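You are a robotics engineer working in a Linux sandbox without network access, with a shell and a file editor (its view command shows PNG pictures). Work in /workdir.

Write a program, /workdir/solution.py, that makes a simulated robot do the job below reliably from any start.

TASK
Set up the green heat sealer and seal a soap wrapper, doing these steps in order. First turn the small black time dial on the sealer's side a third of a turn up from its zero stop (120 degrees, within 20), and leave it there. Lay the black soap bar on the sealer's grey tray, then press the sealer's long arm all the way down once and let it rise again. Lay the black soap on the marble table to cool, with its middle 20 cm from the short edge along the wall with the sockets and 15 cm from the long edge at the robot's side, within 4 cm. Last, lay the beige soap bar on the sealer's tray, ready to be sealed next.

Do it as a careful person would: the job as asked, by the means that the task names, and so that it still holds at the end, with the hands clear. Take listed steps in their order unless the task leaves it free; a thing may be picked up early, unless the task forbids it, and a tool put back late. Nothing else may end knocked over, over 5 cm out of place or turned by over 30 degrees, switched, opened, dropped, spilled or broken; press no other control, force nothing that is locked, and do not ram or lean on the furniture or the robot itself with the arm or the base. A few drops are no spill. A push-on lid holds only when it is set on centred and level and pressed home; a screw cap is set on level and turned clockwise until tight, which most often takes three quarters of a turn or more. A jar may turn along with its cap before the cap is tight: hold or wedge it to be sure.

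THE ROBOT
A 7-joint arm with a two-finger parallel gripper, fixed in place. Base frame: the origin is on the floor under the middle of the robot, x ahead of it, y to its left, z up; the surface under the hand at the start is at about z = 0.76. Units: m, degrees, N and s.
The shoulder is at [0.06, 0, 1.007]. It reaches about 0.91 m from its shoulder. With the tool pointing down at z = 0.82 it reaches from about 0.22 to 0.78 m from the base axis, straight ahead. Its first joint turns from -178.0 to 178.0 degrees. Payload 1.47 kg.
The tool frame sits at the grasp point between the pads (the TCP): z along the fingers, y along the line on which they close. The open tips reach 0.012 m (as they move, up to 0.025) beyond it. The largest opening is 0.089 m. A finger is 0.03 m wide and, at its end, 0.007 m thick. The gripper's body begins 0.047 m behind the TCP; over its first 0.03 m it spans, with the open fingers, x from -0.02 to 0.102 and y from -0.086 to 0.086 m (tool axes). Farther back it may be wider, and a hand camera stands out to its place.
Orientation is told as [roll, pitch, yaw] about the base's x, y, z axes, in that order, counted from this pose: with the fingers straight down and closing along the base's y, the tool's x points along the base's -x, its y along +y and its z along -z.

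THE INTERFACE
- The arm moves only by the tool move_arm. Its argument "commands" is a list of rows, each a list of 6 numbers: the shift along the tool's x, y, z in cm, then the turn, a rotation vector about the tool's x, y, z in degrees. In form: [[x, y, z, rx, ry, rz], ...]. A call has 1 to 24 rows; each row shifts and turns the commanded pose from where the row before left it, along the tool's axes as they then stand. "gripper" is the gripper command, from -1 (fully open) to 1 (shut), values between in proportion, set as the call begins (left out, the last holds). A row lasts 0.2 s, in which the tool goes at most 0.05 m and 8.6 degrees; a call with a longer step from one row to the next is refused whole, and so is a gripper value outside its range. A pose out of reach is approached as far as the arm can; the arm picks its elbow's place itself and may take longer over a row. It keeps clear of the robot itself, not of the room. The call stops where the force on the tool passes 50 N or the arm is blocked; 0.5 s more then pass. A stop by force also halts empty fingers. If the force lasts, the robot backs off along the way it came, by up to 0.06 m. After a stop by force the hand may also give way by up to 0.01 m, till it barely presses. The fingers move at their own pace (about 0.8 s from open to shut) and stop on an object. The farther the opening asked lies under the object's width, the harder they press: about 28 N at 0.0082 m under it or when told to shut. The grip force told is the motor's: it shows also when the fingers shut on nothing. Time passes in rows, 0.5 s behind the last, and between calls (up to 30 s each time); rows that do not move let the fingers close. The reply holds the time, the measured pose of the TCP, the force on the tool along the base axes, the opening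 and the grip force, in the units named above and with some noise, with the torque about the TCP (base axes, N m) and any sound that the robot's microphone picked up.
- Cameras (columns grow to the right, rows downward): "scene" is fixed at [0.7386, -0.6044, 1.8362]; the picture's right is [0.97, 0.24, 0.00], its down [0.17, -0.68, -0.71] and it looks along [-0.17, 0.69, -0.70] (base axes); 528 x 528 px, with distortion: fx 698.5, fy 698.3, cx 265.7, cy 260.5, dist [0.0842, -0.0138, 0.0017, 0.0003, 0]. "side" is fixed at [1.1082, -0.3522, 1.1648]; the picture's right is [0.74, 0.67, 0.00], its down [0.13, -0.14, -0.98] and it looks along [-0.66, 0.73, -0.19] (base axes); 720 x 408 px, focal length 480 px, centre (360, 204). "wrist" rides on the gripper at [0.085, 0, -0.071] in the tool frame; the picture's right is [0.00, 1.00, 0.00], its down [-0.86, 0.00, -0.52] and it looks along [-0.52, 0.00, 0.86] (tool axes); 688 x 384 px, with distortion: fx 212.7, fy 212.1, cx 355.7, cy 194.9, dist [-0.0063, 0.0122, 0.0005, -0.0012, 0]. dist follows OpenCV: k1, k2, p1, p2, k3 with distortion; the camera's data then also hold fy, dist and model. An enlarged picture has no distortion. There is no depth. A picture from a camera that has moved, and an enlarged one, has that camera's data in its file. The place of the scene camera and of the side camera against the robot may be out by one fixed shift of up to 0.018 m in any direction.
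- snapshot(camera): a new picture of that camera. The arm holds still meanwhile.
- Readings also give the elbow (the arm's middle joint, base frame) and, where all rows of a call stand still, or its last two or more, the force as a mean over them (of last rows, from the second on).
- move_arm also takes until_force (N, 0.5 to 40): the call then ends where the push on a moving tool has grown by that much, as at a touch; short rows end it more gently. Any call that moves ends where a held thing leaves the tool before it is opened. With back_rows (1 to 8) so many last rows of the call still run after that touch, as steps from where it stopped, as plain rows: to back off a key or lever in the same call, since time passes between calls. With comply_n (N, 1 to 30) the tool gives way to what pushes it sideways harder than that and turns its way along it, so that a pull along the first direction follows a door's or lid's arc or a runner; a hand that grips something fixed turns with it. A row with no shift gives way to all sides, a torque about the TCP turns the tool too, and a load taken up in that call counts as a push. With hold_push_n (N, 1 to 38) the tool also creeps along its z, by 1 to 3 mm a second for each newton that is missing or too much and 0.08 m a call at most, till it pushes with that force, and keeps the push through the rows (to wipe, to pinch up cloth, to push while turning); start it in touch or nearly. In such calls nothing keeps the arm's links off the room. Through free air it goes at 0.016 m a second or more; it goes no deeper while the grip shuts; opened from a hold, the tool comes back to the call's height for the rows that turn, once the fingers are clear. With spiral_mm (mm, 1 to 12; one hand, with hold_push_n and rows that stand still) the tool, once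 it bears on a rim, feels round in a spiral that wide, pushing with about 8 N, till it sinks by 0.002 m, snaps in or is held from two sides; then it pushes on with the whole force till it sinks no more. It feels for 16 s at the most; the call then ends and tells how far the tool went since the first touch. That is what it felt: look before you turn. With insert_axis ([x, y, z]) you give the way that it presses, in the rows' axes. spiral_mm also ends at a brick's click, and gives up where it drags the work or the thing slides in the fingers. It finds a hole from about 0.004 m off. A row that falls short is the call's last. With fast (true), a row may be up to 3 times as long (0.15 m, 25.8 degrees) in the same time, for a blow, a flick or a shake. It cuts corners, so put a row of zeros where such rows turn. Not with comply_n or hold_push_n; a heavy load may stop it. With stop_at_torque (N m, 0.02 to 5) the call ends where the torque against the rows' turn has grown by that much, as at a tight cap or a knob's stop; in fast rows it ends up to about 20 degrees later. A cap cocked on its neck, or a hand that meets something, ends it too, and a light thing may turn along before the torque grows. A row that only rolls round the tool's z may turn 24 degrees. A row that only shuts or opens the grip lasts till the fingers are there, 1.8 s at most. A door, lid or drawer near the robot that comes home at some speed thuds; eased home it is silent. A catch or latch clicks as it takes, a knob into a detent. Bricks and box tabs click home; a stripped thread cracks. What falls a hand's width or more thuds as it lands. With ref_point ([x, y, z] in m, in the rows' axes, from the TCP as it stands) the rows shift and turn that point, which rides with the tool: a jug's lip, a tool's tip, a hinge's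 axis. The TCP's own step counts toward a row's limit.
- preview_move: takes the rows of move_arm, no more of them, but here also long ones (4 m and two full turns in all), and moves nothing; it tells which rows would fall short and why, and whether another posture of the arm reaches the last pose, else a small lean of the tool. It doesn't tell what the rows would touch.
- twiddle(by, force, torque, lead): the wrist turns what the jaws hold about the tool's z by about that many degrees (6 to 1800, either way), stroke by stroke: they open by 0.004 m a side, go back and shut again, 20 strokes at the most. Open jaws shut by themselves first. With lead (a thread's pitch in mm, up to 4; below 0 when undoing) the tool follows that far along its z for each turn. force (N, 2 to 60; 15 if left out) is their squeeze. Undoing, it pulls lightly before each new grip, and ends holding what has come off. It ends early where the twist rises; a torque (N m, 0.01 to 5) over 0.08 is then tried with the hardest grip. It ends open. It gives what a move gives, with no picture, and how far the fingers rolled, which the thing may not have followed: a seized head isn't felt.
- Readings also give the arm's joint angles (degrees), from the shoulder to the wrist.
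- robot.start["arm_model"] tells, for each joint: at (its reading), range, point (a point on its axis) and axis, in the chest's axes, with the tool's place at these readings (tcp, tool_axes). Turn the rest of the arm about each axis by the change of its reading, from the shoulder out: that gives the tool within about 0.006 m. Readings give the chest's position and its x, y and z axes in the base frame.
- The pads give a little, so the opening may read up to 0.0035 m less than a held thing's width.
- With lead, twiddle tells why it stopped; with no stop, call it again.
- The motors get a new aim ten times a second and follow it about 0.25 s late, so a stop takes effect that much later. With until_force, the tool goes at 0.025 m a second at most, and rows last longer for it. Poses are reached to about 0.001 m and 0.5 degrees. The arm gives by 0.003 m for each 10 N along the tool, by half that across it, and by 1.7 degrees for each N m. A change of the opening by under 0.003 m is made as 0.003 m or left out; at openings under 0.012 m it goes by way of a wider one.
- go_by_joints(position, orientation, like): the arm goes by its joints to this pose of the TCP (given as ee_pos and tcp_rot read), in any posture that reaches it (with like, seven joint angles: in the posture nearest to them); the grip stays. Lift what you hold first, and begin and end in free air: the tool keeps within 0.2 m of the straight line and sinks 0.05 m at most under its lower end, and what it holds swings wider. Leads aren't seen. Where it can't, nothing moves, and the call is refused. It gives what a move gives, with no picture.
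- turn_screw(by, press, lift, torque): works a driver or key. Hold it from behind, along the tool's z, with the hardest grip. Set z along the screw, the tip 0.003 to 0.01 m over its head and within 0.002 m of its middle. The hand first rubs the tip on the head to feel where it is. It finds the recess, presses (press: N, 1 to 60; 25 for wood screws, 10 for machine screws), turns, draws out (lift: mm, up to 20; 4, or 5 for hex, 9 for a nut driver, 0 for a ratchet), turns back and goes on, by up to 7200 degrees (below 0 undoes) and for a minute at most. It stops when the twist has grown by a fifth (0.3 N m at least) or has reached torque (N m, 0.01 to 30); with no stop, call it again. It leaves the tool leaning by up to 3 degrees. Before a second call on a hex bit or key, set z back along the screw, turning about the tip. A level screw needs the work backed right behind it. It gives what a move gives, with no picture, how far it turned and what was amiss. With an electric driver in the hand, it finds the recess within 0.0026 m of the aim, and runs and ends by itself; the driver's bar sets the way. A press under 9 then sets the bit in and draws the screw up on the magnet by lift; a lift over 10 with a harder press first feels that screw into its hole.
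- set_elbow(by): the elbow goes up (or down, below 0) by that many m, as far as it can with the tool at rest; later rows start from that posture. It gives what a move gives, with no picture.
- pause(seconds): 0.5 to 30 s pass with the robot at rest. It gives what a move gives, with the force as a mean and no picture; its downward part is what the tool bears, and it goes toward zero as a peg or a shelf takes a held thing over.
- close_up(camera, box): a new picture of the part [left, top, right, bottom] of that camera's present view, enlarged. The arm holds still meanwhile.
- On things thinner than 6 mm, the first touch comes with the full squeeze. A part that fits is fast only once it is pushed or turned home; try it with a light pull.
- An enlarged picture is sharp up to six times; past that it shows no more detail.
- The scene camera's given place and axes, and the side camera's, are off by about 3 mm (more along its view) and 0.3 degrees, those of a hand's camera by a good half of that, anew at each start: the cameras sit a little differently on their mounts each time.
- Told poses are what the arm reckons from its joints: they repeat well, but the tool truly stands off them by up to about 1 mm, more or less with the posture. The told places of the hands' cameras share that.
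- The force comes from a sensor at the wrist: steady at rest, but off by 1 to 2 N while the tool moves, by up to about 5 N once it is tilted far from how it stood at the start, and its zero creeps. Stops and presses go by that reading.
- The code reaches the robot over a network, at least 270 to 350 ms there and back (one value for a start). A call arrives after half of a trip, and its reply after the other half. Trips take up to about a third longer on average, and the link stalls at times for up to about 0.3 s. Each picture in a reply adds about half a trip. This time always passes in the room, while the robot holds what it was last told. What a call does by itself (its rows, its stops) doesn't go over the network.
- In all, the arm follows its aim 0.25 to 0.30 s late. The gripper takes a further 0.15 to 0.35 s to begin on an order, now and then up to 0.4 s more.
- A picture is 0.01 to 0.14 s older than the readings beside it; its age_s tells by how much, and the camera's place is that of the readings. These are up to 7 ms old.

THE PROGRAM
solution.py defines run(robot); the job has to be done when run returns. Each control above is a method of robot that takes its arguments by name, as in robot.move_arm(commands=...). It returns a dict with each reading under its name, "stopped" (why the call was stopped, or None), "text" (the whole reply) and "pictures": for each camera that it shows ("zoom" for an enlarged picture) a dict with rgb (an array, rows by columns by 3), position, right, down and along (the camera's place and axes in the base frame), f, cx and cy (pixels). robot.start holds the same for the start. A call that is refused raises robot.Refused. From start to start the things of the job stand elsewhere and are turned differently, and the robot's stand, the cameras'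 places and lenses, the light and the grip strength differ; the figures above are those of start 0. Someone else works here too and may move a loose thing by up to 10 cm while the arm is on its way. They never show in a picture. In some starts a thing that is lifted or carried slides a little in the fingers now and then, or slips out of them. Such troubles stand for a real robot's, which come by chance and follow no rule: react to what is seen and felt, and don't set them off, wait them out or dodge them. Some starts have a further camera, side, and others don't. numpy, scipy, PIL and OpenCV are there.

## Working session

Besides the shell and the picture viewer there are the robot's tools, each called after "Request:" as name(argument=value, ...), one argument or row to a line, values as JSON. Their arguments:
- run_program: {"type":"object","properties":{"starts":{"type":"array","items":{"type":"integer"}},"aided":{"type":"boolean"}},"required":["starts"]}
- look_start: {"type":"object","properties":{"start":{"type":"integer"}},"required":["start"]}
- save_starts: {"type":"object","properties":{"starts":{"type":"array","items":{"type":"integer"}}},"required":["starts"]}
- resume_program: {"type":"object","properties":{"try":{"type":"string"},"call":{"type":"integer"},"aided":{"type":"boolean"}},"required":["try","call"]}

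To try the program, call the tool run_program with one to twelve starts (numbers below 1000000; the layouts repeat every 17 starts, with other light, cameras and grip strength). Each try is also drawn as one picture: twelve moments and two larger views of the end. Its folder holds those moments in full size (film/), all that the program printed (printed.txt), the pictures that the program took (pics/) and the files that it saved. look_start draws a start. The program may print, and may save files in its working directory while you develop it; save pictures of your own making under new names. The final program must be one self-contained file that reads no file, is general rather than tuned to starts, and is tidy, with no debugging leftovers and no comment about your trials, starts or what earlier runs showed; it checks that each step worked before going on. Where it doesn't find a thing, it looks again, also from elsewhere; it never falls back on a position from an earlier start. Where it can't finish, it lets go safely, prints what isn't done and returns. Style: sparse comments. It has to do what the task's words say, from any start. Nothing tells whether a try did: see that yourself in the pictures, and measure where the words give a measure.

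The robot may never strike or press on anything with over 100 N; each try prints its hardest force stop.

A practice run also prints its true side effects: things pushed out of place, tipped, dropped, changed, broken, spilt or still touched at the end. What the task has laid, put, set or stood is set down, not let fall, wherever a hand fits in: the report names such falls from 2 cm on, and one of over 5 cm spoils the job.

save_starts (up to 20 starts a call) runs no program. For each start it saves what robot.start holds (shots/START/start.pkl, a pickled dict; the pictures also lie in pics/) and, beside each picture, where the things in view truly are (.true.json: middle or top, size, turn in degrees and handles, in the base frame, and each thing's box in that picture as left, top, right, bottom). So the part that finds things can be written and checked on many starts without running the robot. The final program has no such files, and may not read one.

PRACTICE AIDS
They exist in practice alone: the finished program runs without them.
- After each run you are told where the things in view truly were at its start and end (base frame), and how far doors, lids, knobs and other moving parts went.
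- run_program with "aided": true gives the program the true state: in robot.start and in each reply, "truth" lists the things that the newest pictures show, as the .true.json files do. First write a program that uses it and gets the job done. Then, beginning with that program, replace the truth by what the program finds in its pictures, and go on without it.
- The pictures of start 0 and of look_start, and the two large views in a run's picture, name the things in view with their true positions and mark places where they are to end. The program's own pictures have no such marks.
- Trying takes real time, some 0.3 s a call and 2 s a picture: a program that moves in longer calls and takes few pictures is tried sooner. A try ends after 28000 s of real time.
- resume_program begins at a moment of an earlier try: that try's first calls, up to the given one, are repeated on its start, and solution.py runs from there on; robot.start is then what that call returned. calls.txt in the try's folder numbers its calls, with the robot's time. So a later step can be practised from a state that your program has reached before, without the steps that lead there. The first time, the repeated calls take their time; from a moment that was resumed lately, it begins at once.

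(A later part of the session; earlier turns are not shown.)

Request:
run_program(
  starts=[2,3,4,5,6,7,11,12],
  aided=true,
)

```text
start 2: the program ran to its end; ended at 550 s after 302 calls; force stops 0; side effects: none; picture: runs/009_start2/film.png
truly, at the start (base frame, m): sealer time dial middle [0.62, 0.292, 0.79], turned to 0.0 degrees (shut 0.0, open 240.0); soap bar middle [0.317, -0.046, 0.772], turned -158.0 degrees; sealer tray top [0.755, 0.271, 0.818], turned 0.0 degrees; sealer arm middle [0.743, 0.34, 0.912], turned to 22.0 degrees (shut 22.0, open 0.0); marble table top [0.8, -0.515, 0.76], turned -90.0 degrees; soap bar middle [0.426, 0.38, 0.772], turned -138.0 degrees
truly, at the end (base frame, m): sealer time dial middle [0.62, 0.292, 0.79], turned to 123.3 degrees (shut 0.0, open 240.0); soap bar middle [0.363, 0.249, 0.772], turned 43.0 degrees; sealer tray top [0.755, 0.271, 0.818], turned 0.0 degrees; sealer arm middle [0.743, 0.34, 0.912], turned to 22.0 degrees (shut 22.0, open 0.0); soap bar middle [0.702, 0.231, 0.83], turned -149.0 degrees; heat sealer middle [0.725, 0.262, 0.81], turned 0.0 degrees; zip pouch middle [0.715, 0.075, 0.776], turned -86.0 degrees; heat sealer cord middle [0.523, 0.422, 0.804]; heat sealer plug middle [0.515, 0.458, 0.93], turned 0.0 degrees; parcel scale tare button middle [0.864, 0.005, 0.779], slid to -0.0 (shut 0.0, open 0.002); parcel scale middle [0.95, 0.06, 0.769], turned -90.0 degrees; label printer plug middle [0.99, 0.458, 0.93], turned 0.0 degrees; zip pouch middle [0.6, -0.08, 0.776], turned -8.0 degrees; label printer cord middle [1.015, 0.427, 0.8]
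truly, parts that move: sealer time dial turns from 0 (shut) to 240 (open) degrees: 0 at the start, 0 to 123.5 on the way, 123.3 at the end; sealer arm turns from 22 (shut) to 0 (open) degrees: 22 at the start, -0 to 22 on the way, 22 at the end; parcel scale tare button slides from 0 (shut) to 2 (open) mm: -0 at the start, -0 to -0 on the way, -0 at the end; printer power key slides from 0 (shut) to 2 (open) mm: -0 at the start, -0 to -0 on the way, -0 at the end; printer lid turns from 0 (shut) to 100 (open) degrees: -0 at the start, -0 to -0 on the way, -0 at the end
Stopped: the beige soap doesn't get to its place. Not done: lay the beige soap on the tray; check that both soaps are in place.

start 3: the program ran to its end; ended at 513 s after 292 calls; force stops 0; side effects: none; picture: runs/009_start3/film.png
truly, at the start (base frame, m): sealer time dial middle [0.62, 0.293, 0.79], turned to 0.0 degrees (shut 0.0, open 240.0); soap bar middle [0.387, -0.116, 0.772], turned 103.0 degrees; sealer tray top [0.755, 0.271, 0.818], turned 0.0 degrees; sealer arm middle [0.743, 0.34, 0.912], turned to 22.0 degrees (shut 22.0, open 0.0); soap bar middle [0.468, 0.353, 0.772], turned 113.0 degrees; zip pouch middle [0.6, -0.08, 0.776], turned -8.0 degrees
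truly, at the end (base frame, m): sealer time dial middle [0.62, 0.293, 0.79], turned to 121.6 degrees (shut 0.0, open 240.0); soap bar middle [0.366, 0.246, 0.772], turned 45.0 degrees; sealer tray top [0.755, 0.271, 0.818], turned 0.0 degrees; sealer arm middle [0.743, 0.34, 0.912], turned to 22.0 degrees (shut 22.0, open 0.0); soap bar middle [0.704, 0.223, 0.83], turned 147.0 degrees; heat sealer middle [0.725, 0.263, 0.81], turned 0.0 degrees; zip pouch middle [0.715, 0.075, 0.776], turned -86.0 degrees; heat sealer cord middle [0.523, 0.422, 0.804]; heat sealer plug middle [0.515, 0.458, 0.93], turned 0.0 degrees; parcel scale tare button middle [0.864, 0.005, 0.779], slid to -0.0 (shut 0.0, open 0.002); parcel scale middle [0.95, 0.06, 0.769], turned -90.0 degrees; zip pouch middle [0.6, -0.08, 0.776], turned -8.0 degrees; label printer plug middle [0.99, 0.458, 0.93], turned 0.0 degrees; label printer cord middle [1.014, 0.428, 0.8]
truly, parts that move: sealer time dial turns from 0 (shut) to 240 (open) degrees: 0 at the start, 0 to 121.6 on the way, 121.6 at the end; sealer arm turns from 22 (shut) to 0 (open) degrees: 22 at the start, -0 to 22 on the way, 22 at the end; parcel scale tare button slides from 0 (shut) to 2 (open) mm: -0 at the start, -0 to -0 on the way, -0 at the end; printer lid turns from 0 (shut) to 100 (open) degrees: -0 at the start, -0 to -0 on the way, -0 at the end; printer power key slides from 0 (shut) to 2 (open) mm: -0 at the start, -0 to -0 on the way, -0 at the end
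Stopped: the beige soap doesn't get to its place. Not done: lay the beige soap on the tray; check that both soaps are in place.

start 4: the program ran to its end; ended at 239 s after 109 calls; force stops 0; side effects: none; picture: runs/009_start4/film.png
truly, at the start (base frame, m): sealer time dial middle [0.62, 0.292, 0.79], turned to 0.0 degrees (shut 0.0, open 240.0); soap bar middle [0.411, 0.121, 0.772], turned 109.0 degrees; sealer tray top [0.755, 0.271, 0.818], turned 0.0 degrees; sealer arm middle [0.743, 0.34, 0.912], turned to 22.0 degrees (shut 22.0, open 0.0); marble table top [0.8, -0.515, 0.76], turned -90.0 degrees; soap bar middle [0.327, 0.107, 0.772], turned -87.0 degrees
truly, at the end (base frame, m): sealer time dial middle [0.62, 0.292, 0.79], turned to 121.0 degrees (shut 0.0, open 240.0); soap bar middle [0.367, 0.252, 0.772], turned 45.0 degrees; sealer tray top [0.755, 0.271, 0.818], turned 0.0 degrees; sealer arm middle [0.743, 0.34, 0.912], turned to 22.0 degrees (shut 22.0, open 0.0); marble table top [0.8, -0.515, 0.76], turned -90.0 degrees; soap bar middle [0.752, 0.24, 0.83], turned -150.0 degrees; heat sealer plug middle [0.515, 0.458, 0.93], turned 0.0 degrees; zip pouch middle [0.715, 0.075, 0.776], turned -86.0 degrees; heat sealer middle [0.725, 0.262, 0.81], turned 0.0 degrees; heat sealer cord middle [0.523, 0.422, 0.804]
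truly, parts that move: sealer time dial turns from 0 (shut) to 240 (open) degrees: 0 at the start, 0 to 121 on the way, 121 at the end; sealer arm turns from 22 (shut) to 0 (open) degrees: 22 at the start, -0 to 22 on the way, 22 at the end; parcel scale tare button slides from 0 (shut) to 2 (open) mm: -0 at the start, -0 to -0 on the way, -0 at the end; printer power key slides from 0 (shut) to 2 (open) mm: -0 at the start, -0 to -0 on the way, -0 at the end; printer lid turns from 0 (shut) to 100 (open) degrees: -0 at the start, -0 to -0 on the way, -0 at the end
Done: the dial is set, the black soap is sealed and cooling, the beige soap is on the tray.

start 5: the program ran to its end; ended at 229 s after 115 calls; force stops 0; side effects: none; picture: runs/009_start5/film.png
truly, at the start (base frame, m): sealer time dial middle [0.62, 0.292, 0.79], turned to 0.0 degrees (shut 0.0, open 240.0); soap bar middle [0.385, -0.092, 0.772], turned 1.0 degrees; sealer tray top [0.755, 0.271, 0.818], turned 0.0 degrees; sealer arm middle [0.743, 0.34, 0.912], turned to 22.0 degrees (shut 22.0, open 0.0); marble table top [0.8, -0.515, 0.76], turned -90.0 degrees; soap bar middle [0.48, 0.018, 0.772], turned -177.0 degrees
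truly, at the end (base frame, m): sealer time dial middle [0.62, 0.292, 0.79], turned to 118.7 degrees (shut 0.0, open 240.0); soap bar middle [0.753, 0.24, 0.83], turned -15.0 degrees; sealer tray top [0.755, 0.271, 0.818], turned 0.0 degrees; sealer arm middle [0.743, 0.34, 0.912], turned to 22.0 degrees (shut 22.0, open 0.0); soap bar middle [0.48, 0.018, 0.772], turned -177.0 degrees; heat sealer middle [0.725, 0.262, 0.81], turned 0.0 degrees; label printer plug middle [0.99, 0.458, 0.93], turned 0.0 degrees; heat sealer plug middle [0.515, 0.458, 0.93], turned 0.0 degrees; label printer cord middle [1.015, 0.427, 0.8]; heat sealer cord middle [0.523, 0.422, 0.804]; printer power key middle [1.11, 0.23, 0.862], slid to -0.0 (shut 0.0, open 0.002); zip pouch middle [0.715, 0.075, 0.776], turned -86.0 degrees; printer lid middle [1.16, 0.327, 0.865], turned to -0.0 degrees (shut 0.0, open 100.0); parcel scale middle [0.95, 0.06, 0.769], turned -90.0 degrees; parcel scale tare button middle [0.864, 0.005, 0.779], slid to -0.0 (shut 0.0, open 0.002); label printer middle [1.16, 0.267, 0.81], turned 0.0 degrees
truly, parts that move: sealer time dial turns from 0 (shut) to 240 (open) degrees: 0 at the start, 0 to 118.7 on the way, 118.7 at the end; sealer arm turns from 22 (shut) to 0 (open) degrees: 22 at the start, 22 to 22 on the way, 22 at the end; parcel scale tare button slides from 0 (shut) to 2 (open) mm: -0 at the start, -0 to -0 on the way, -0 at the end; printer lid turns from 0 (shut) to 100 (open) degrees: -0 at the start, -0 to -0 on the way, -0 at the end; printer power key slides from 0 (shut) to 2 (open) mm: -0 at the start, -0 to -0 on the way, -0 at the end
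Stopped: the sealer's handle can't be felt. Not done: press the sealer's arm; lay the black soap out to cool; lay the beige soap on the tray; check that both soaps are in place.

start 6: the program ran to its end; ended at 552 s after 291 calls; force stops 0; side effects: none; picture: runs/009_start6/film.png
truly, at the start (base frame, m): sealer time dial middle [0.62, 0.292, 0.79], turned to 0.0 degrees (shut 0.0, open 240.0); soap bar middle [0.388, 0.21, 0.772], turned -88.0 degrees; sealer tray top [0.755, 0.271, 0.818], turned 0.0 degrees; sealer arm middle [0.743, 0.34, 0.912], turned to 22.0 degrees (shut 22.0, open 0.0); marble table top [0.8, -0.515, 0.76], turned -90.0 degrees; soap bar middle [0.488, -0.014, 0.772], turned -85.0 degrees
truly, at the end (base frame, m): sealer time dial middle [0.62, 0.292, 0.79], turned to 121.7 degrees (shut 0.0, open 240.0); soap bar middle [0.362, 0.249, 0.772], turned -136.0 degrees; sealer tray top [0.755, 0.271, 0.818], turned 0.0 degrees; sealer arm middle [0.743, 0.34, 0.912], turned to 22.0 degrees (shut 22.0, open 0.0); soap bar middle [0.705, 0.226, 0.83], turned -150.0 degrees; heat sealer middle [0.725, 0.262, 0.81], turned 0.0 degrees; zip pouch middle [0.715, 0.075, 0.776], turned -86.0 degrees; heat sealer cord middle [0.523, 0.422, 0.804]; parcel scale tare button middle [0.864, 0.005, 0.779], slid to -0.0 (shut 0.0, open 0.002); heat sealer plug middle [0.515, 0.458, 0.93], turned 0.0 degrees; parcel scale middle [0.95, 0.06, 0.769], turned -90.0 degrees; zip pouch middle [0.6, -0.08, 0.776], turned -8.0 degrees; label printer plug middle [0.99, 0.458, 0.93], turned 0.0 degrees; label printer cord middle [1.015, 0.427, 0.8]; printer power key middle [1.11, 0.23, 0.862], slid to -0.0 (shut 0.0,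 open 0.002)
truly, parts that move: sealer time dial turns from 0 (shut) to 240 (open) degrees: 0 at the start, 0 to 121.7 on the way, 121.7 at the end; sealer arm turns from 22 (shut) to 0 (open) degrees: 22 at the start, -0 to 22 on the way, 22 at the end; parcel scale tare button slides from 0 (shut) to 2 (open) mm: -0 at the start, -0 to -0 on the way, -0 at the end; printer power key slides from 0 (shut) to 2 (open) mm: -0 at the start, -0 to -0 on the way, -0 at the end; printer lid turns from 0 (shut) to 100 (open) degrees: -0 at the start, -0 to -0 on the way, -0 at the end
Stopped: the beige soap doesn't get to its place. Not done: lay the beige soap on the tray; check that both soaps are in place.

start 7: the program ran to its end; ended at 143 s after 67 calls; force stops 0; side effects: sealer arm is still touched; picture: runs/009_start7/film.png
truly, at the start (base frame, m): sealer time dial middle [0.67, 0.242, 0.79], turned to 0.0 degrees (shut 0.0, open 240.0); soap bar middle [0.416, 0.084, 0.772], turned 137.0 degrees; sealer tray top [0.805, 0.221, 0.818], turned 0.0 degrees; sealer arm middle [0.793, 0.29, 0.912], turned to 22.0 degrees (shut 22.0, open 0.0); marble table top [0.85, -0.565, 0.76], turned -90.0 degrees; soap bar middle [0.54, 0.178, 0.772], turned -129.0 degrees
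truly, at the end (base frame, m): sealer time dial middle [0.67, 0.242, 0.79], turned to 120.9 degrees (shut 0.0, open 240.0); soap bar middle [0.803, 0.19, 0.83], turned -151.0 degrees; sealer tray top [0.805, 0.221, 0.818], turned 0.0 degrees; sealer arm middle [0.806, 0.29, 0.861], turned to 4.3 degrees (shut 22.0, open 0.0); soap bar middle [0.54, 0.178, 0.772], turned -129.0 degrees; heat sealer middle [0.775, 0.212, 0.81], turned 0.0 degrees; label printer plug middle [1.04, 0.408, 0.93], turned 0.0 degrees; label printer cord middle [1.064, 0.377, 0.8]; heat sealer plug middle [0.565, 0.408, 0.93], turned 0.0 degrees; heat sealer cord middle [0.573, 0.372, 0.804]; zip pouch middle [0.765, 0.025, 0.776], turned -86.0 degrees; printer lid middle [1.21, 0.277, 0.865], turned to -0.0 degrees (shut 0.0, open 100.0); parcel scale middle [1.0, 0.01, 0.769], turned -90.0 degrees; label roll middle [1.21, 0.268, 0.813], turned 0.0 degrees; label printer middle [1.21, 0.217, 0.81], turned 0.0 degrees; parcel scale tare button middle [0.914, -0.045, 0.779], slid to -0.0 (shut 0.0, open 0.002)
truly, parts that move: sealer time dial turns from 0 (shut) to 240 (open) degrees: 0 at the start, 0 to 120.9 on the way, 120.9 at the end; sealer arm turns from 22 (shut) to 0 (open) degrees: 22 at the start, 4.3 to 22 on the way, 4.3 at the end; parcel scale tare button slides from 0 (shut) to 2 (open) mm: -0 at the start, -0 to -0 on the way, -0 at the end; printer lid turns from 0 (shut) to 100 (open) degrees: -0 at the start, -0 to -0 on the way, -0 at the end; printer power key slides from 0 (shut) to 2 (open) mm: -0 at the start, -0 to -0 on the way, -0 at the end
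Stopped: the sealer's arm doesn't go all the way down. Not done: press the sealer's arm; lay the black soap out to cool; lay the beige soap on the tray; check that both soaps are in place.

start 11: the program ran to its end; ended at 142 s after 67 calls; force stops 0; side effects: sealer arm is still touched; picture: runs/009_start11/film.png
truly, at the start (base frame, m): sealer time dial middle [0.67, 0.242, 0.79], turned to 0.0 degrees (shut 0.0, open 240.0); soap bar middle [0.549, 0.014, 0.772], turned 1.0 degrees; sealer tray top [0.805, 0.221, 0.818], turned 0.0 degrees; sealer arm middle [0.793, 0.29, 0.912], turned to 22.0 degrees (shut 22.0, open 0.0); soap bar middle [0.552, 0.193, 0.772], turned 72.0 degrees
truly, at the end (base frame, m): sealer time dial middle [0.67, 0.242, 0.79], turned to 115.4 degrees (shut 0.0, open 240.0); soap bar middle [0.803, 0.194, 0.83], turned 30.0 degrees; sealer tray top [0.805, 0.221, 0.818], turned 0.0 degrees; sealer arm middle [0.806, 0.29, 0.866], turned to 6.0 degrees (shut 22.0, open 0.0); soap bar middle [0.552, 0.193, 0.772], turned 72.0 degrees; heat sealer middle [0.775, 0.212, 0.81], turned 0.0 degrees; label printer plug middle [1.04, 0.408, 0.93], turned 0.0 degrees; label printer cord middle [1.064, 0.377, 0.8]; printer power key middle [1.16, 0.18, 0.862], slid to -0.0 (shut 0.0, open 0.002); heat sealer plug middle [0.565, 0.408, 0.93], turned 0.0 degrees; heat sealer cord middle [0.573, 0.372, 0.804]; zip pouch middle [0.765, 0.025, 0.776], turned -86.0 degrees; printer lid middle [1.21, 0.277, 0.865], turned to -0.0 degrees (shut 0.0, open 100.0); parcel scale middle [1.0, 0.01, 0.769], turned -90.0 degrees; label roll middle [1.21, 0.268, 0.813], turned 0.0 degrees; label printer middle [1.21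, 0.217, 0.81], turned 0.0 degrees
truly, parts that move: sealer time dial turns from 0 (shut) to 240 (open) degrees: 0 at the start, 0 to 115.4 on the way, 115.4 at the end; sealer arm turns from 22 (shut) to 0 (open) degrees: 22 at the start, 5.5 to 22 on the way, 6 at the end; parcel scale tare button slides from 0 (shut) to 2 (open) mm: -0 at the start, -0 to -0 on the way, -0 at the end; printer power key slides from 0 (shut) to 2 (open) mm: -0 at the start, -0 to -0 on the way, -0 at the end; printer lid turns from 0 (shut) to 100 (open) degrees: -0 at the start, -0 to -0 on the way, -0 at the end
Stopped: the sealer's arm doesn't go all the way down. Not done: press the sealer's arm; lay the black soap out to cool; lay the beige soap on the tray; check that both soaps are in place.

start 12: the program ran to its end; ended at 272 s after 175 calls; force stops 0; side effects: none; picture: runs/009_start12/film.png
truly, at the start (base frame, m): sealer time dial middle [0.62, 0.242, 0.79], turned to 0.0 degrees (shut 0.0, open 240.0); soap bar middle [0.276, 0.052, 0.772], turned -170.0 degrees; sealer tray top [0.755, 0.221, 0.818], turned 0.0 degrees; sealer arm middle [0.743, 0.29, 0.912], turned to 22.0 degrees (shut 22.0, open 0.0); marble table top [0.8, -0.565, 0.76], turned -90.0 degrees; soap bar middle [0.472, 0.043, 0.772], turned 2.0 degrees; heat sealer plug middle [0.515, 0.408, 0.93], turned 0.0 degrees; heat sealer cord middle [0.523, 0.372, 0.804]
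truly, at the end (base frame, m): sealer time dial middle [0.62, 0.242, 0.79], turned to 118.7 degrees (shut 0.0, open 240.0); soap bar middle [0.276, 0.052, 0.772], turned -170.0 degrees; sealer tray top [0.755, 0.221, 0.818], turned 0.0 degrees; sealer arm middle [0.743, 0.29, 0.912], turned to 22.0 degrees (shut 22.0, open 0.0); soap bar middle [0.472, 0.043, 0.772], turned 2.0 degrees; zip pouch middle [0.6, -0.13, 0.776], turned -8.0 degrees; heat sealer cord middle [0.523, 0.372, 0.804]; heat sealer plug middle [0.515, 0.408, 0.93], turned 0.0 degrees; zip pouch middle [0.715, 0.025, 0.776], turned -86.0 degrees
truly, parts that move: sealer time dial turns from 0 (shut) to 240 (open) degrees: 0 at the start, 0 to 126.7 on the way, 118.7 at the end; sealer arm turns from 22 (shut) to 0 (open) degrees: 22 at the start, 22 to 22 on the way, 22 at the end; parcel scale tare button slides from 0 (shut) to 2 (open) mm: -0 at the start, -0 to -0 on the way, -0 at the end
Stopped: the black soap doesn't get to its place. Not done: lay the black soap on the tray; press the sealer's arm; lay the black soap out to cool; lay the beige soap on the tray; check that both soaps are in place.
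```

```bash
cd /workdir; python dev/brief.py 009 | cut -c1-900
```

```text
009_start2 J i d0 d0 T d123 pick-bl ok low0 laid seal i i pick-bl ok low-1 laid pick-be ok low10 laid pick-be ok low11 laid pick-be ok low19 laid pick-be ok low14 laid pick-be ok low16 laid pick-be ok low16 laid pick-be ok low15 laid pick-be ok low16 laid pick-be ok low13 laid pick-be ok low14 laid pick-be ok low12 laid pick-be ok low17 laid
009_start3 J i d0 d0 T d121 pick-bl ok low1 laid seal i J i thud#70 i pick-bl ok low-0 laid pick-be ok low10 laid pick-be pick-be pick-be pick-be ok low20 low6 laid pick-be pick-be ok low19 low6 laid pick-be ok low5 laid pick-be ok low9 laid pick-be pick-be ok low16 laid pick-be ok low16 laid
009_start4 J i d0 d0 T d120 pick-bl ok low-1 laid seal i J thud#63 i pick-bl ok low-2 laid pick-be ok low0 laid loc-bl i
009_start5 J i d0 d1 T d86 T d118 pick-bl ok [#53 stopped in row 7: the held thing left the tool; the commanded pose is ] LOST pick-bl pick-bl pick-bl ok low3 laid seal i J i i i
009_start6 J i d0 d0 T d122 pick-bl ok low-1 laid seal i J thud#63 i pick-bl ok low0 laid pick-be pick-be pick-be pick-be ok low0 laid pick-be ok low-0 laid pick-be ok low10 laid pick-be ok low11 laid pick-be ok low1 laid pick-be ok low11 laid pick-be ok low3 laid pick-be ok low11 laid pick-be ok low-1 laid
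009_start7 J i d0 d0 T d121 pick-bl ok low-0 laid seal i
009_start11 J i d0 d1 T d114 pick-bl ok low5 laid seal i
009_start12 J i d0 d0 T d127 T d119 pick-bl pick-bl pick-bl pick-bl pick-bl pick-bl pick-bl pick-bl pick-bl pick-bl pick-bl pick-bl
```

```bash
cd /workdir; awk '/^> load beige/,0' runs/009_start6/dev.log | grep -E "snapshot|find_soap \['beige|plan_grasp|< lower|> lower|> pick|< pick|< transfer" | cut -c1-220 | head -50
```

```text
    < plan_grasp ['beige'] <[ 0.4875 -0.0056  0.7902] h-84.9 t26.0 l0.0 w0.055 o0.077>
      > pick beige <[ 0.4875 -0.0056  0.7902] h-84.9 t26.0 l0.0 w0.055 o0.077>
        #89 snapshot [('sealer time', 121.7), ('soap bar', [0.362, 0.249, 0.772], -136.0, 0), ('sealer arm', 22.0), ('soap bar', [0.488, -0.014, 0.772], -85.0, 0)]
        < find_soap ['beige'] (<[ 0.489  -0.0127  0.7709] h95.2 t-0.0 l0.0>, 0.8560)
        #91 snapshot [('sealer time', 121.7), ('soap bar', [0.362, 0.249, 0.772], -136.0, 0), ('sealer arm', 22.0), ('soap bar', [0.488, -0.014, 0.772], -85.0, 0)]
        < find_soap ['beige'] (<[ 0.4889 -0.0127  0.7709] h94.4 t-0.0 l0.0>, 0.8568)
        #95 snapshot [('sealer time', 121.7), ('soap bar', [0.362, 0.249, 0.772], -136.0, 0), ('sealer arm', 22.0), ('soap bar', [0.488, -0.014, 0.772], -85.0, 0)]
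        < find_soap ['beige'] (<[ 0.4895 -0.0129  0.7709] h95.5 t-0.0 l0.0>, 0.8612)
      #100 snapshot [('sealer time', 121.7), ('soap bar', [0.362, 0.249, 0.772], -136.0, 0), ('sealer arm', 22.0), ('soap bar', [0.488, -0.014, 0.772], -85.0, 0)]
      < find_soap ['beige'] (<[ 0.4897 -0.0124  0.7709] h95.5 t-0.0 l0.0>, 0.8647)
    < plan_grasp ['beige'] <[0.4882 0.0031 0.7883] h-84.5 t18.0 l-0.0 w0.055 o0.077>
      > pick beige <[0.4882 0.0031 0.7883] h-84.5 t18.0 l-0.0 w0.055 o0.077>
        #102 snapshot [('sealer time', 121.7), ('soap bar', [0.362, 0.249, 0.772], -136.0, 0), ('sealer arm', 22.0), ('soap bar', [0.488, -0.014, 0.772], -85.0, 0)]
        < find_soap ['beige'] (<[ 0.4893 -0.0122  0.7709] h94.6 t-0.0 l0.0>, 0.8675)
        #104 snapshot [('sealer time', 121.7), ('soap bar', [0.362, 0.249, 0.772], -136.0, 0), ('sealer arm', 22.0), ('soap bar', [0.488, -0.014, 0.772], -85.0, 0)]
        < find_soap ['beige'] (<[ 0.4901 -0.0127  0.7709] h95.3 t-0.0 l0.0>, 0.8649)
        #109 snapshot [('sealer time', 121.7), ('soap bar', [0.362, 0.249, 0.772], -136.0, 0), ('sealer arm', 22.0), ('soap bar', [0.488, -0.014, 0.772], -85.0, 0)]
        < find_soap ['beige'] (<[ 0.4893 -0.0132  0.7709] h94.9 t-0.0 l0.0>, 0.8471)
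      #114 snapshot [('sealer time', 121.7), ('soap bar', [0.362, 0.249, 0.772], -136.0, 0), ('sealer arm', 22.0), ('soap bar', [0.488, -0.014, 0.772], -85.0, 0)]
      < find_soap ['beige'] (<[ 0.4895 -0.0129  0.7709] h94.7 t-0.0 l0.0>, 0.8494)
    < plan_grasp ['beige'] <[ 0.4893 -0.0108  0.787 ] h-85.3 t10.0 l0.0 w0.055 o0.077>
      > pick beige <[ 0.4893 -0.0108  0.787 ] h-85.3 t10.0 l0.0 w0.055 o0.077>
        #116 snapshot [('sealer time', 121.7), ('soap bar', [0.362, 0.249, 0.772], -136.0, 0), ('sealer arm', 22.0), ('soap bar', [0.488, -0.014, 0.772], -85.0, 0)]
        < find_soap ['beige'] (<[ 0.4897 -0.0126  0.7709] h94.6 t-0.0 l0.0>, 0.8454)
        #118 snapshot [('sealer time', 121.7), ('soap bar', [0.362, 0.249, 0.772], -136.0, 0), ('sealer arm', 22.0), ('soap bar', [0.488, -0.014, 0.772], -85.0, 0)]
        < find_soap ['beige'] (<[ 0.4899 -0.0124  0.7709] h95.6 t-0.0 l0.0>, 0.8481)
        #123 snapshot [('sealer time', 121.7), ('soap bar', [0.362, 0.249, 0.772], -136.0, 0), ('sealer arm', 22.0), ('soap bar', [0.488, -0.014, 0.772], -85.0, 0)]
        < find_soap ['beige'] (<[ 0.4891 -0.0128  0.7709] h95.4 t-0.0 l0.0>, 0.8535)
      #128 snapshot [('sealer time', 121.7), ('soap bar', [0.362, 0.249, 0.772], -136.0, 0), ('sealer arm', 22.0), ('soap bar', [0.488, -0.014, 0.772], -85.0, 0)]
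      < find_soap ['beige'] (<[ 0.4891 -0.0133  0.7709] h94.5 t-0.0 l0.0>, 0.8649)
    < plan_grasp ['beige'] <[ 0.4895 -0.0184  0.7891] h94.5 t26.0 l0.0 w0.055 o0.077>
      > pick beige <[ 0.4895 -0.0184  0.7891] h94.5 t26.0 l0.0 w0.055 o0.077>
        #130 snapshot [('sealer time', 121.7), ('soap bar', [0.362, 0.249, 0.772], -136.0, 0), ('sealer arm', 22.0), ('soap bar', [0.488, -0.014, 0.772], -85.0, 0)]
        < find_soap ['beige'] (<[ 0.4874 -0.0116  0.7709] h94.6 t-0.0 l0.0>, 0.8534)
        #132 snapshot [('sealer time', 121.7), ('soap bar', [0.362, 0.249, 0.772], -136.0, 0), ('sealer arm', 22.0), ('soap bar', [0.488, -0.014, 0.772], -85.0, 0)]
        < find_soap ['beige'] (<[ 0.4877 -0.012   0.7709] h95.1 t-0.0 l0.0>, 0.8566)
        #135 snapshot [('sealer time', 121.7), ('soap bar', [0.362, 0.249, 0.772], -136.0, 0), ('sealer arm', 22.0), ('soap bar', [0.488, -0.014, 0.772], -85.0, 0)]
        < find_soap ['beige'] (<[ 0.4878 -0.0124  0.7709] h95.4 t-0.0 l0.0>, 0.8439)
      < pick ['beige'] <[ 0.4881 -0.0172  0.7891] h95.1 t26.0 l-0.0 w0.055 o0.077>
        #139 snapshot [('sealer time', 121.7), ('soap bar', [0.362, 0.249, 0.772], -136.0, 0), ('sealer arm', 22.0), ('soap bar', [0.701, 0.192, 0.855], -138.0, 0)]
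        > lower <[0.747  0.2375 0.8471] h29.7 t26.0 l0.0>
        < lower  0.0004
      #146 snapshot [('sealer time', 121.7), ('soap bar', [0.362, 0.249, 0.772], -136.0, 0), ('sealer arm', 22.0), ('soap bar', [0.713, 0.205, 0.83], -150.0, 0)]
      < find_soap ['beige'] (<[0.7133 0.2061 0.8289] h29.2 t-0.0 l0.0>, 0.8701)
    < transfer ['beige'] <[0.7133 0.2061 0.8289] h29.2 t-0.0 l0.0>
    < plan_grasp ['beige'] <[0.7088 0.2036 0.8471] h29.2 t26.0 l0.0 w0.055 o0.077>
      > pick beige <[0.7088 0.2036 0.8471] h29.2 t26.0 l0.0 w0.055 o0.077>
        #148 snapshot [('sealer time', 121.7), ('soap bar', [0.362, 0.249, 0.772], -136.0, 0), ('sealer arm', 22.0), ('soap bar', [0.713, 0.205, 0.83], -150.0, 0)]
        < find_soap ['beige'] (<[0.7131 0.2063 0.8289] h29.3 t-0.0 l0.0>, 0.8726)
        #150 snapshot [('sealer time', 121.7), ('soap bar', [0.362, 0.249, 0.772], -136.0, 0), ('sealer arm', 22.0), ('soap bar', [0.713, 0.205, 0.83], -150.0, 0)]
```

```bash
cd /workdir; L=runs/009_start6/dev.log; a=$(grep -n '#87 ' $L | cut -d: -f1); b=$(grep -n '#100 ' $L | cut -d: -f1); sed -n "${a},${b}p" $L | grep -v -E "snapshot|find_soap" | cut -c1-220; echo ...; a=$(grep -n '#136 ' $L | cut -d: -f1); b=$(grep -n '#162 ' $L | cut -d: -f1); sed -n "${a},${b}p" $L | grep -v -E "find_soap" | cut -c1-220
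```

```text
    < transfer ['black'] <[0.3624 0.2513 0.7709] h44.4 t-0.0 l0.0>
> load beige
  > bring beige
    < plan_grasp ['beige'] <[ 0.4875 -0.0056  0.7902] h-84.9 t26.0 l0.0 w0.055 o0.077>
    > transfer beige <[ 0.4875 -0.0056  0.7902] h-84.9 t26.0 l0.0 w0.055 o0.077>
      > pick beige <[ 0.4875 -0.0056  0.7902] h-84.9 t26.0 l0.0 w0.055 o0.077>
        > travel <[ 0.4875 -0.0056  0.8902] h-84.9 t26.0 l0.0 w0.055 o0.077> 0.0770
          #88 move_ 20 {'gripper': -0.73} t 197.5 [0.4471, 0.071, 0.8899] F [0.6, 1.0, -0.1] w 0.0771 q [-102, -106, 60, 130, -94, -94, 175]  
        #90 move_ 8  t 199.7 [0.4472, 0.0704, 0.8892] F [0.6, 0.9, 0.0] w 0.0771 q [-102, -106, 60, 130, -94, -94, 175]  
        #92 move_ 6  t 201.9 [0.446, 0.0703, 0.8892] F [0.5, 0.9, 0.0] w 0.0771 q [-102, -106, 60, 131, -94, -94, 175]  
        #93 move_ 24 {'until_force': 5} t 203.3 [0.4469, 0.0666, 0.8868] F [0.3, 0.9, -0.1] w 0.0771 q [-103, -106, 61, 130, -94, -94, 175]  
        #94 move_ 21 {'until_force': 5} t 204.7 [0.4481, 0.0632, 0.8854] F [0.6, 0.9, 0.0] w 0.0771 q [-103, -106, 61, 130, -94, -94, 175]  
        #96 move_ 1 {'gripper': 1.0} t 207.9 [0.4481, 0.0633, 0.8854] F [0.49, 1.0, 0.01] w 0.0 q [-103, -106, 61, 130, -94, -94, 175]  
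      > rise 0.0770
        #97 move_ 1 {'gripper': -0.73} t 209.9 [0.4481, 0.0633, 0.8854] F [0.49, 1.01, 0.0] w 0.0771 q [-103, -106, 61, 130, -94, -94, 175]  
        #98 move_ 3  t 211.5 [0.4473, 0.0627, 0.9202] F [0.3, 0.8, -0.1] w 0.0771 q [-103, -98, 59, 128, -100, -92, 175]  
        #99 move_ 2  t 213.0 [0.4471, 0.0633, 0.9854] F [0.5, 1.0, 0.1] w 0.0771 q [-105, -89, 54, 120, -109, -92, 175]  
...
        #136 move_ 1 {'gripper': 1.0} t 277.1 [0.4884, -0.0176, 0.789] F [0.0, -0.01, 0.32] w 0.0547 q [-161, -57, 125, 100, -112, -79, 20]  
      < pick ['beige'] <[ 0.4881 -0.0172  0.7891] h95.1 t26.0 l-0.0 w0.055 o0.077>
      > lay beige <[ 0.4881 -0.0172  0.7891] h95.1 t26.0 l-0.0 w0.055 o0.077>
        #137 move_ 5  t 279.1 [0.4883, -0.0179, 0.8234] F [0.1, 0.2, -1.0] w 0.0547 q [-159, -54, 122, 100, -115, -82, 23]  
        > carry beige <[0.747  0.2375 0.8821] h29.7 t26.0 l0.0>
          #138 move_ 15  t 282.5 [0.698, 0.1896, 0.8722] F [-0.2, 0.3, -0.6] w 0.0547 q [-158, -75, 111, 28, -96, -76, 132]  
        < carry ['beige'] True
        #139 snapshot [('sealer time', 121.7), ('soap bar', [0.362, 0.249, 0.772], -136.0, 0), ('sealer arm', 22.0), ('soap bar', [0.701, 0.192, 0.855], -138.0, 0)]
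        > lower <[0.747  0.2375 0.8471] h29.7 t26.0 l0.0>
          #140 pause 0  t 284.9 [0.698, 0.1894, 0.8721] F [-0.21, 0.4, -0.59] w 0.0547 q [-158, -75, 112, 28, -96, -76, 132]  
          #141 move_ 24 {'until_force': 4} t 287.5 [0.7088, 0.2014, 0.8684] F [0.0, 0.5, -0.6] w 0.0547 q [-157, -78, 104, 23, -94, -73, 150]  
          #142 move_ 21 {'until_force': 4} t 292.6 [0.7106, 0.2033, 0.8475] F [1.0, 0.8, 2.7] w 0.0547 q [-152, -79, 101, 34, -90, -72, 143]  
        < lower  0.0004
      < lay ['beige'] True
      > rise 0.0690
        #143 move_ 1 {'gripper': -0.55} t 294.3 [0.7107, 0.2031, 0.8457] F [0.4, 0.69, 1.45] w 0.0691 q [-152, -79, 101, 34, -90, -72, 143]  
        #144 move_ 3  t 295.9 [0.7094, 0.2034, 0.8689] F [0.1, 0.6, 0.5] w 0.0691 q [-155, -78, 99, 27, -90, -74, 148]  
        #145 move_ 2  t 297.0 [0.7076, 0.2028, 0.8796] F [0.2, 0.6, 0.6] w 0.0691 q [-156, -77, 99, 24, -90, -75, 150]  
      #146 snapshot [('sealer time', 121.7), ('soap bar', [0.362, 0.249, 0.772], -136.0, 0), ('sealer arm', 22.0), ('soap bar', [0.713, 0.205, 0.83], -150.0, 0)]
    < transfer ['beige'] <[0.7133 0.2061 0.8289] h29.2 t-0.0 l0.0>
    < plan_grasp ['beige'] <[0.7088 0.2036 0.8471] h29.2 t26.0 l0.0 w0.055 o0.077>
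    > transfer beige <[0.7088 0.2036 0.8471] h29.2 t26.0 l0.0 w0.055 o0.077>
      > pick beige <[0.7088 0.2036 0.8471] h29.2 t26.0 l0.0 w0.055 o0.077>
        > travel <[0.7088 0.2036 0.9471] h29.2 t26.0 l0.0 w0.055 o0.077> 0.0770
          #147 move_ 4 {'gripper': -0.73} t 300.4 [0.7064, 0.2023, 0.8847] F [-0.2, 0.4, 0.5] w 0.0771 q [-157, -77, 99, 23, -90, -75, 150]  
        #148 snapshot [('sealer time', 121.7), ('soap bar', [0.362, 0.249, 0.772], -136.0, 0), ('sealer arm', 22.0), ('soap bar', [0.713, 0.205, 0.83], -150.0, 0)]
        #149 move_ 1  t 303.0 [0.706, 0.2022, 0.8836] F [0.0, 0.5, 0.6] w 0.0771 q [-158, -77, 99, 21, -90, -75, 151]  
        #150 snapshot [('sealer time', 121.7), ('soap bar', [0.362, 0.249, 0.772], -136.0, 0), ('sealer arm', 22.0), ('soap bar', [0.713, 0.205, 0.83], -150.0, 0)]
        #151 move_ 1  t 305.7 [0.7058, 0.2021, 0.8827] F [-0.2, 0.7, 0.6] w 0.0771 q [-156, -77, 99, 24, -91, -75, 150]  
        #152 move_ 12 {'until_force': 5} t 309.0 [0.7087, 0.2043, 0.8464] F [-0.2, 0.6, 0.3] w 0.0771 q [-151, -79, 100, 36, -88, -72, 142]  
        #153 snapshot [('sealer time', 121.7), ('soap bar', [0.362, 0.249, 0.772], -136.0, 0), ('sealer arm', 22.0), ('soap bar', [0.713, 0.205, 0.83], -150.0, 0)]
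        #154 move_ 1 {'gripper': 1.0} t 312.4 [0.7086, 0.204, 0.8467] F [-0.12, 0.6, 0.64] w 0.055 q [-150, -79, 100, 36, -88, -72, 142]  
      < pick ['beige'] <[0.7087 0.2038 0.8471] h29.4 t26.0 l0.0 w0.055 o0.077>
      > lay beige <[0.7087 0.2038 0.8471] h29.4 t26.0 l0.0 w0.055 o0.077>
        #155 move_ 5  t 314.1 [0.707, 0.2043, 0.8671] F [-0.3, 0.4, -0.7] w 0.055 q [-154, -78, 99, 28, -89, -74, 147]  
        > carry beige <[0.7469 0.2368 0.8821] h30.5 t26.0 l0.0>
          #156 move_ 3  t 315.2 [0.7071, 0.2041, 0.867] F [-0.3, 0.6, -0.7] w 0.055 q [-154, -78, 99, 28, -89, -74, 147]  
        < carry ['beige'] True
        #157 snapshot [('sealer time', 121.7), ('soap bar', [0.362, 0.249, 0.772], -136.0, 0), ('sealer arm', 22.0), ('soap bar', [0.711, 0.206, 0.85], -150.0, 0)]
        > lower <[0.7469 0.2368 0.8471] h30.5 t26.0 l0.0>
          #158 pause 0  t 317.6 [0.7071, 0.2041, 0.867] F [-0.32, 0.51, -0.7] w 0.055 q [-154, -78, 99, 28, -89, -74, 147]  
          #159 move_ 24 {'until_force': 4} t 320.9 [0.705, 0.2122, 0.8589] F [-0.2, 0.5, -0.4] w 0.055 q [-153, -79, 99, 28, -89, -74, 148]  
          #160 move_ 14 {'until_force': 4} t 324.9 [0.7059, 0.2123, 0.8468] F [-0.6, 0.8, 0.8] w 0.055 q [-150, -79, 100, 36, -89, -72, 143]  stopped in row 14: the force on the tool changed by as much as was asked; the 
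          #161 pause 0  t 326.3 [0.7052, 0.2122, 0.8469] F [-0.16, 0.63, 0.48] w 0.055 q [-149, -79, 100, 37, -89, -72, 143]  
        < lower  -0.0002
      < lay ['beige'] True
      > rise 0.0690
        #162 move_ 1 {'gripper': -0.55} t 327.9 [0.7052, 0.2122, 0.8469] F [-0.26, 0.5, 0.38] w 0.0691 q [-149, -79, 100, 37, -89, -72, 143]  
```

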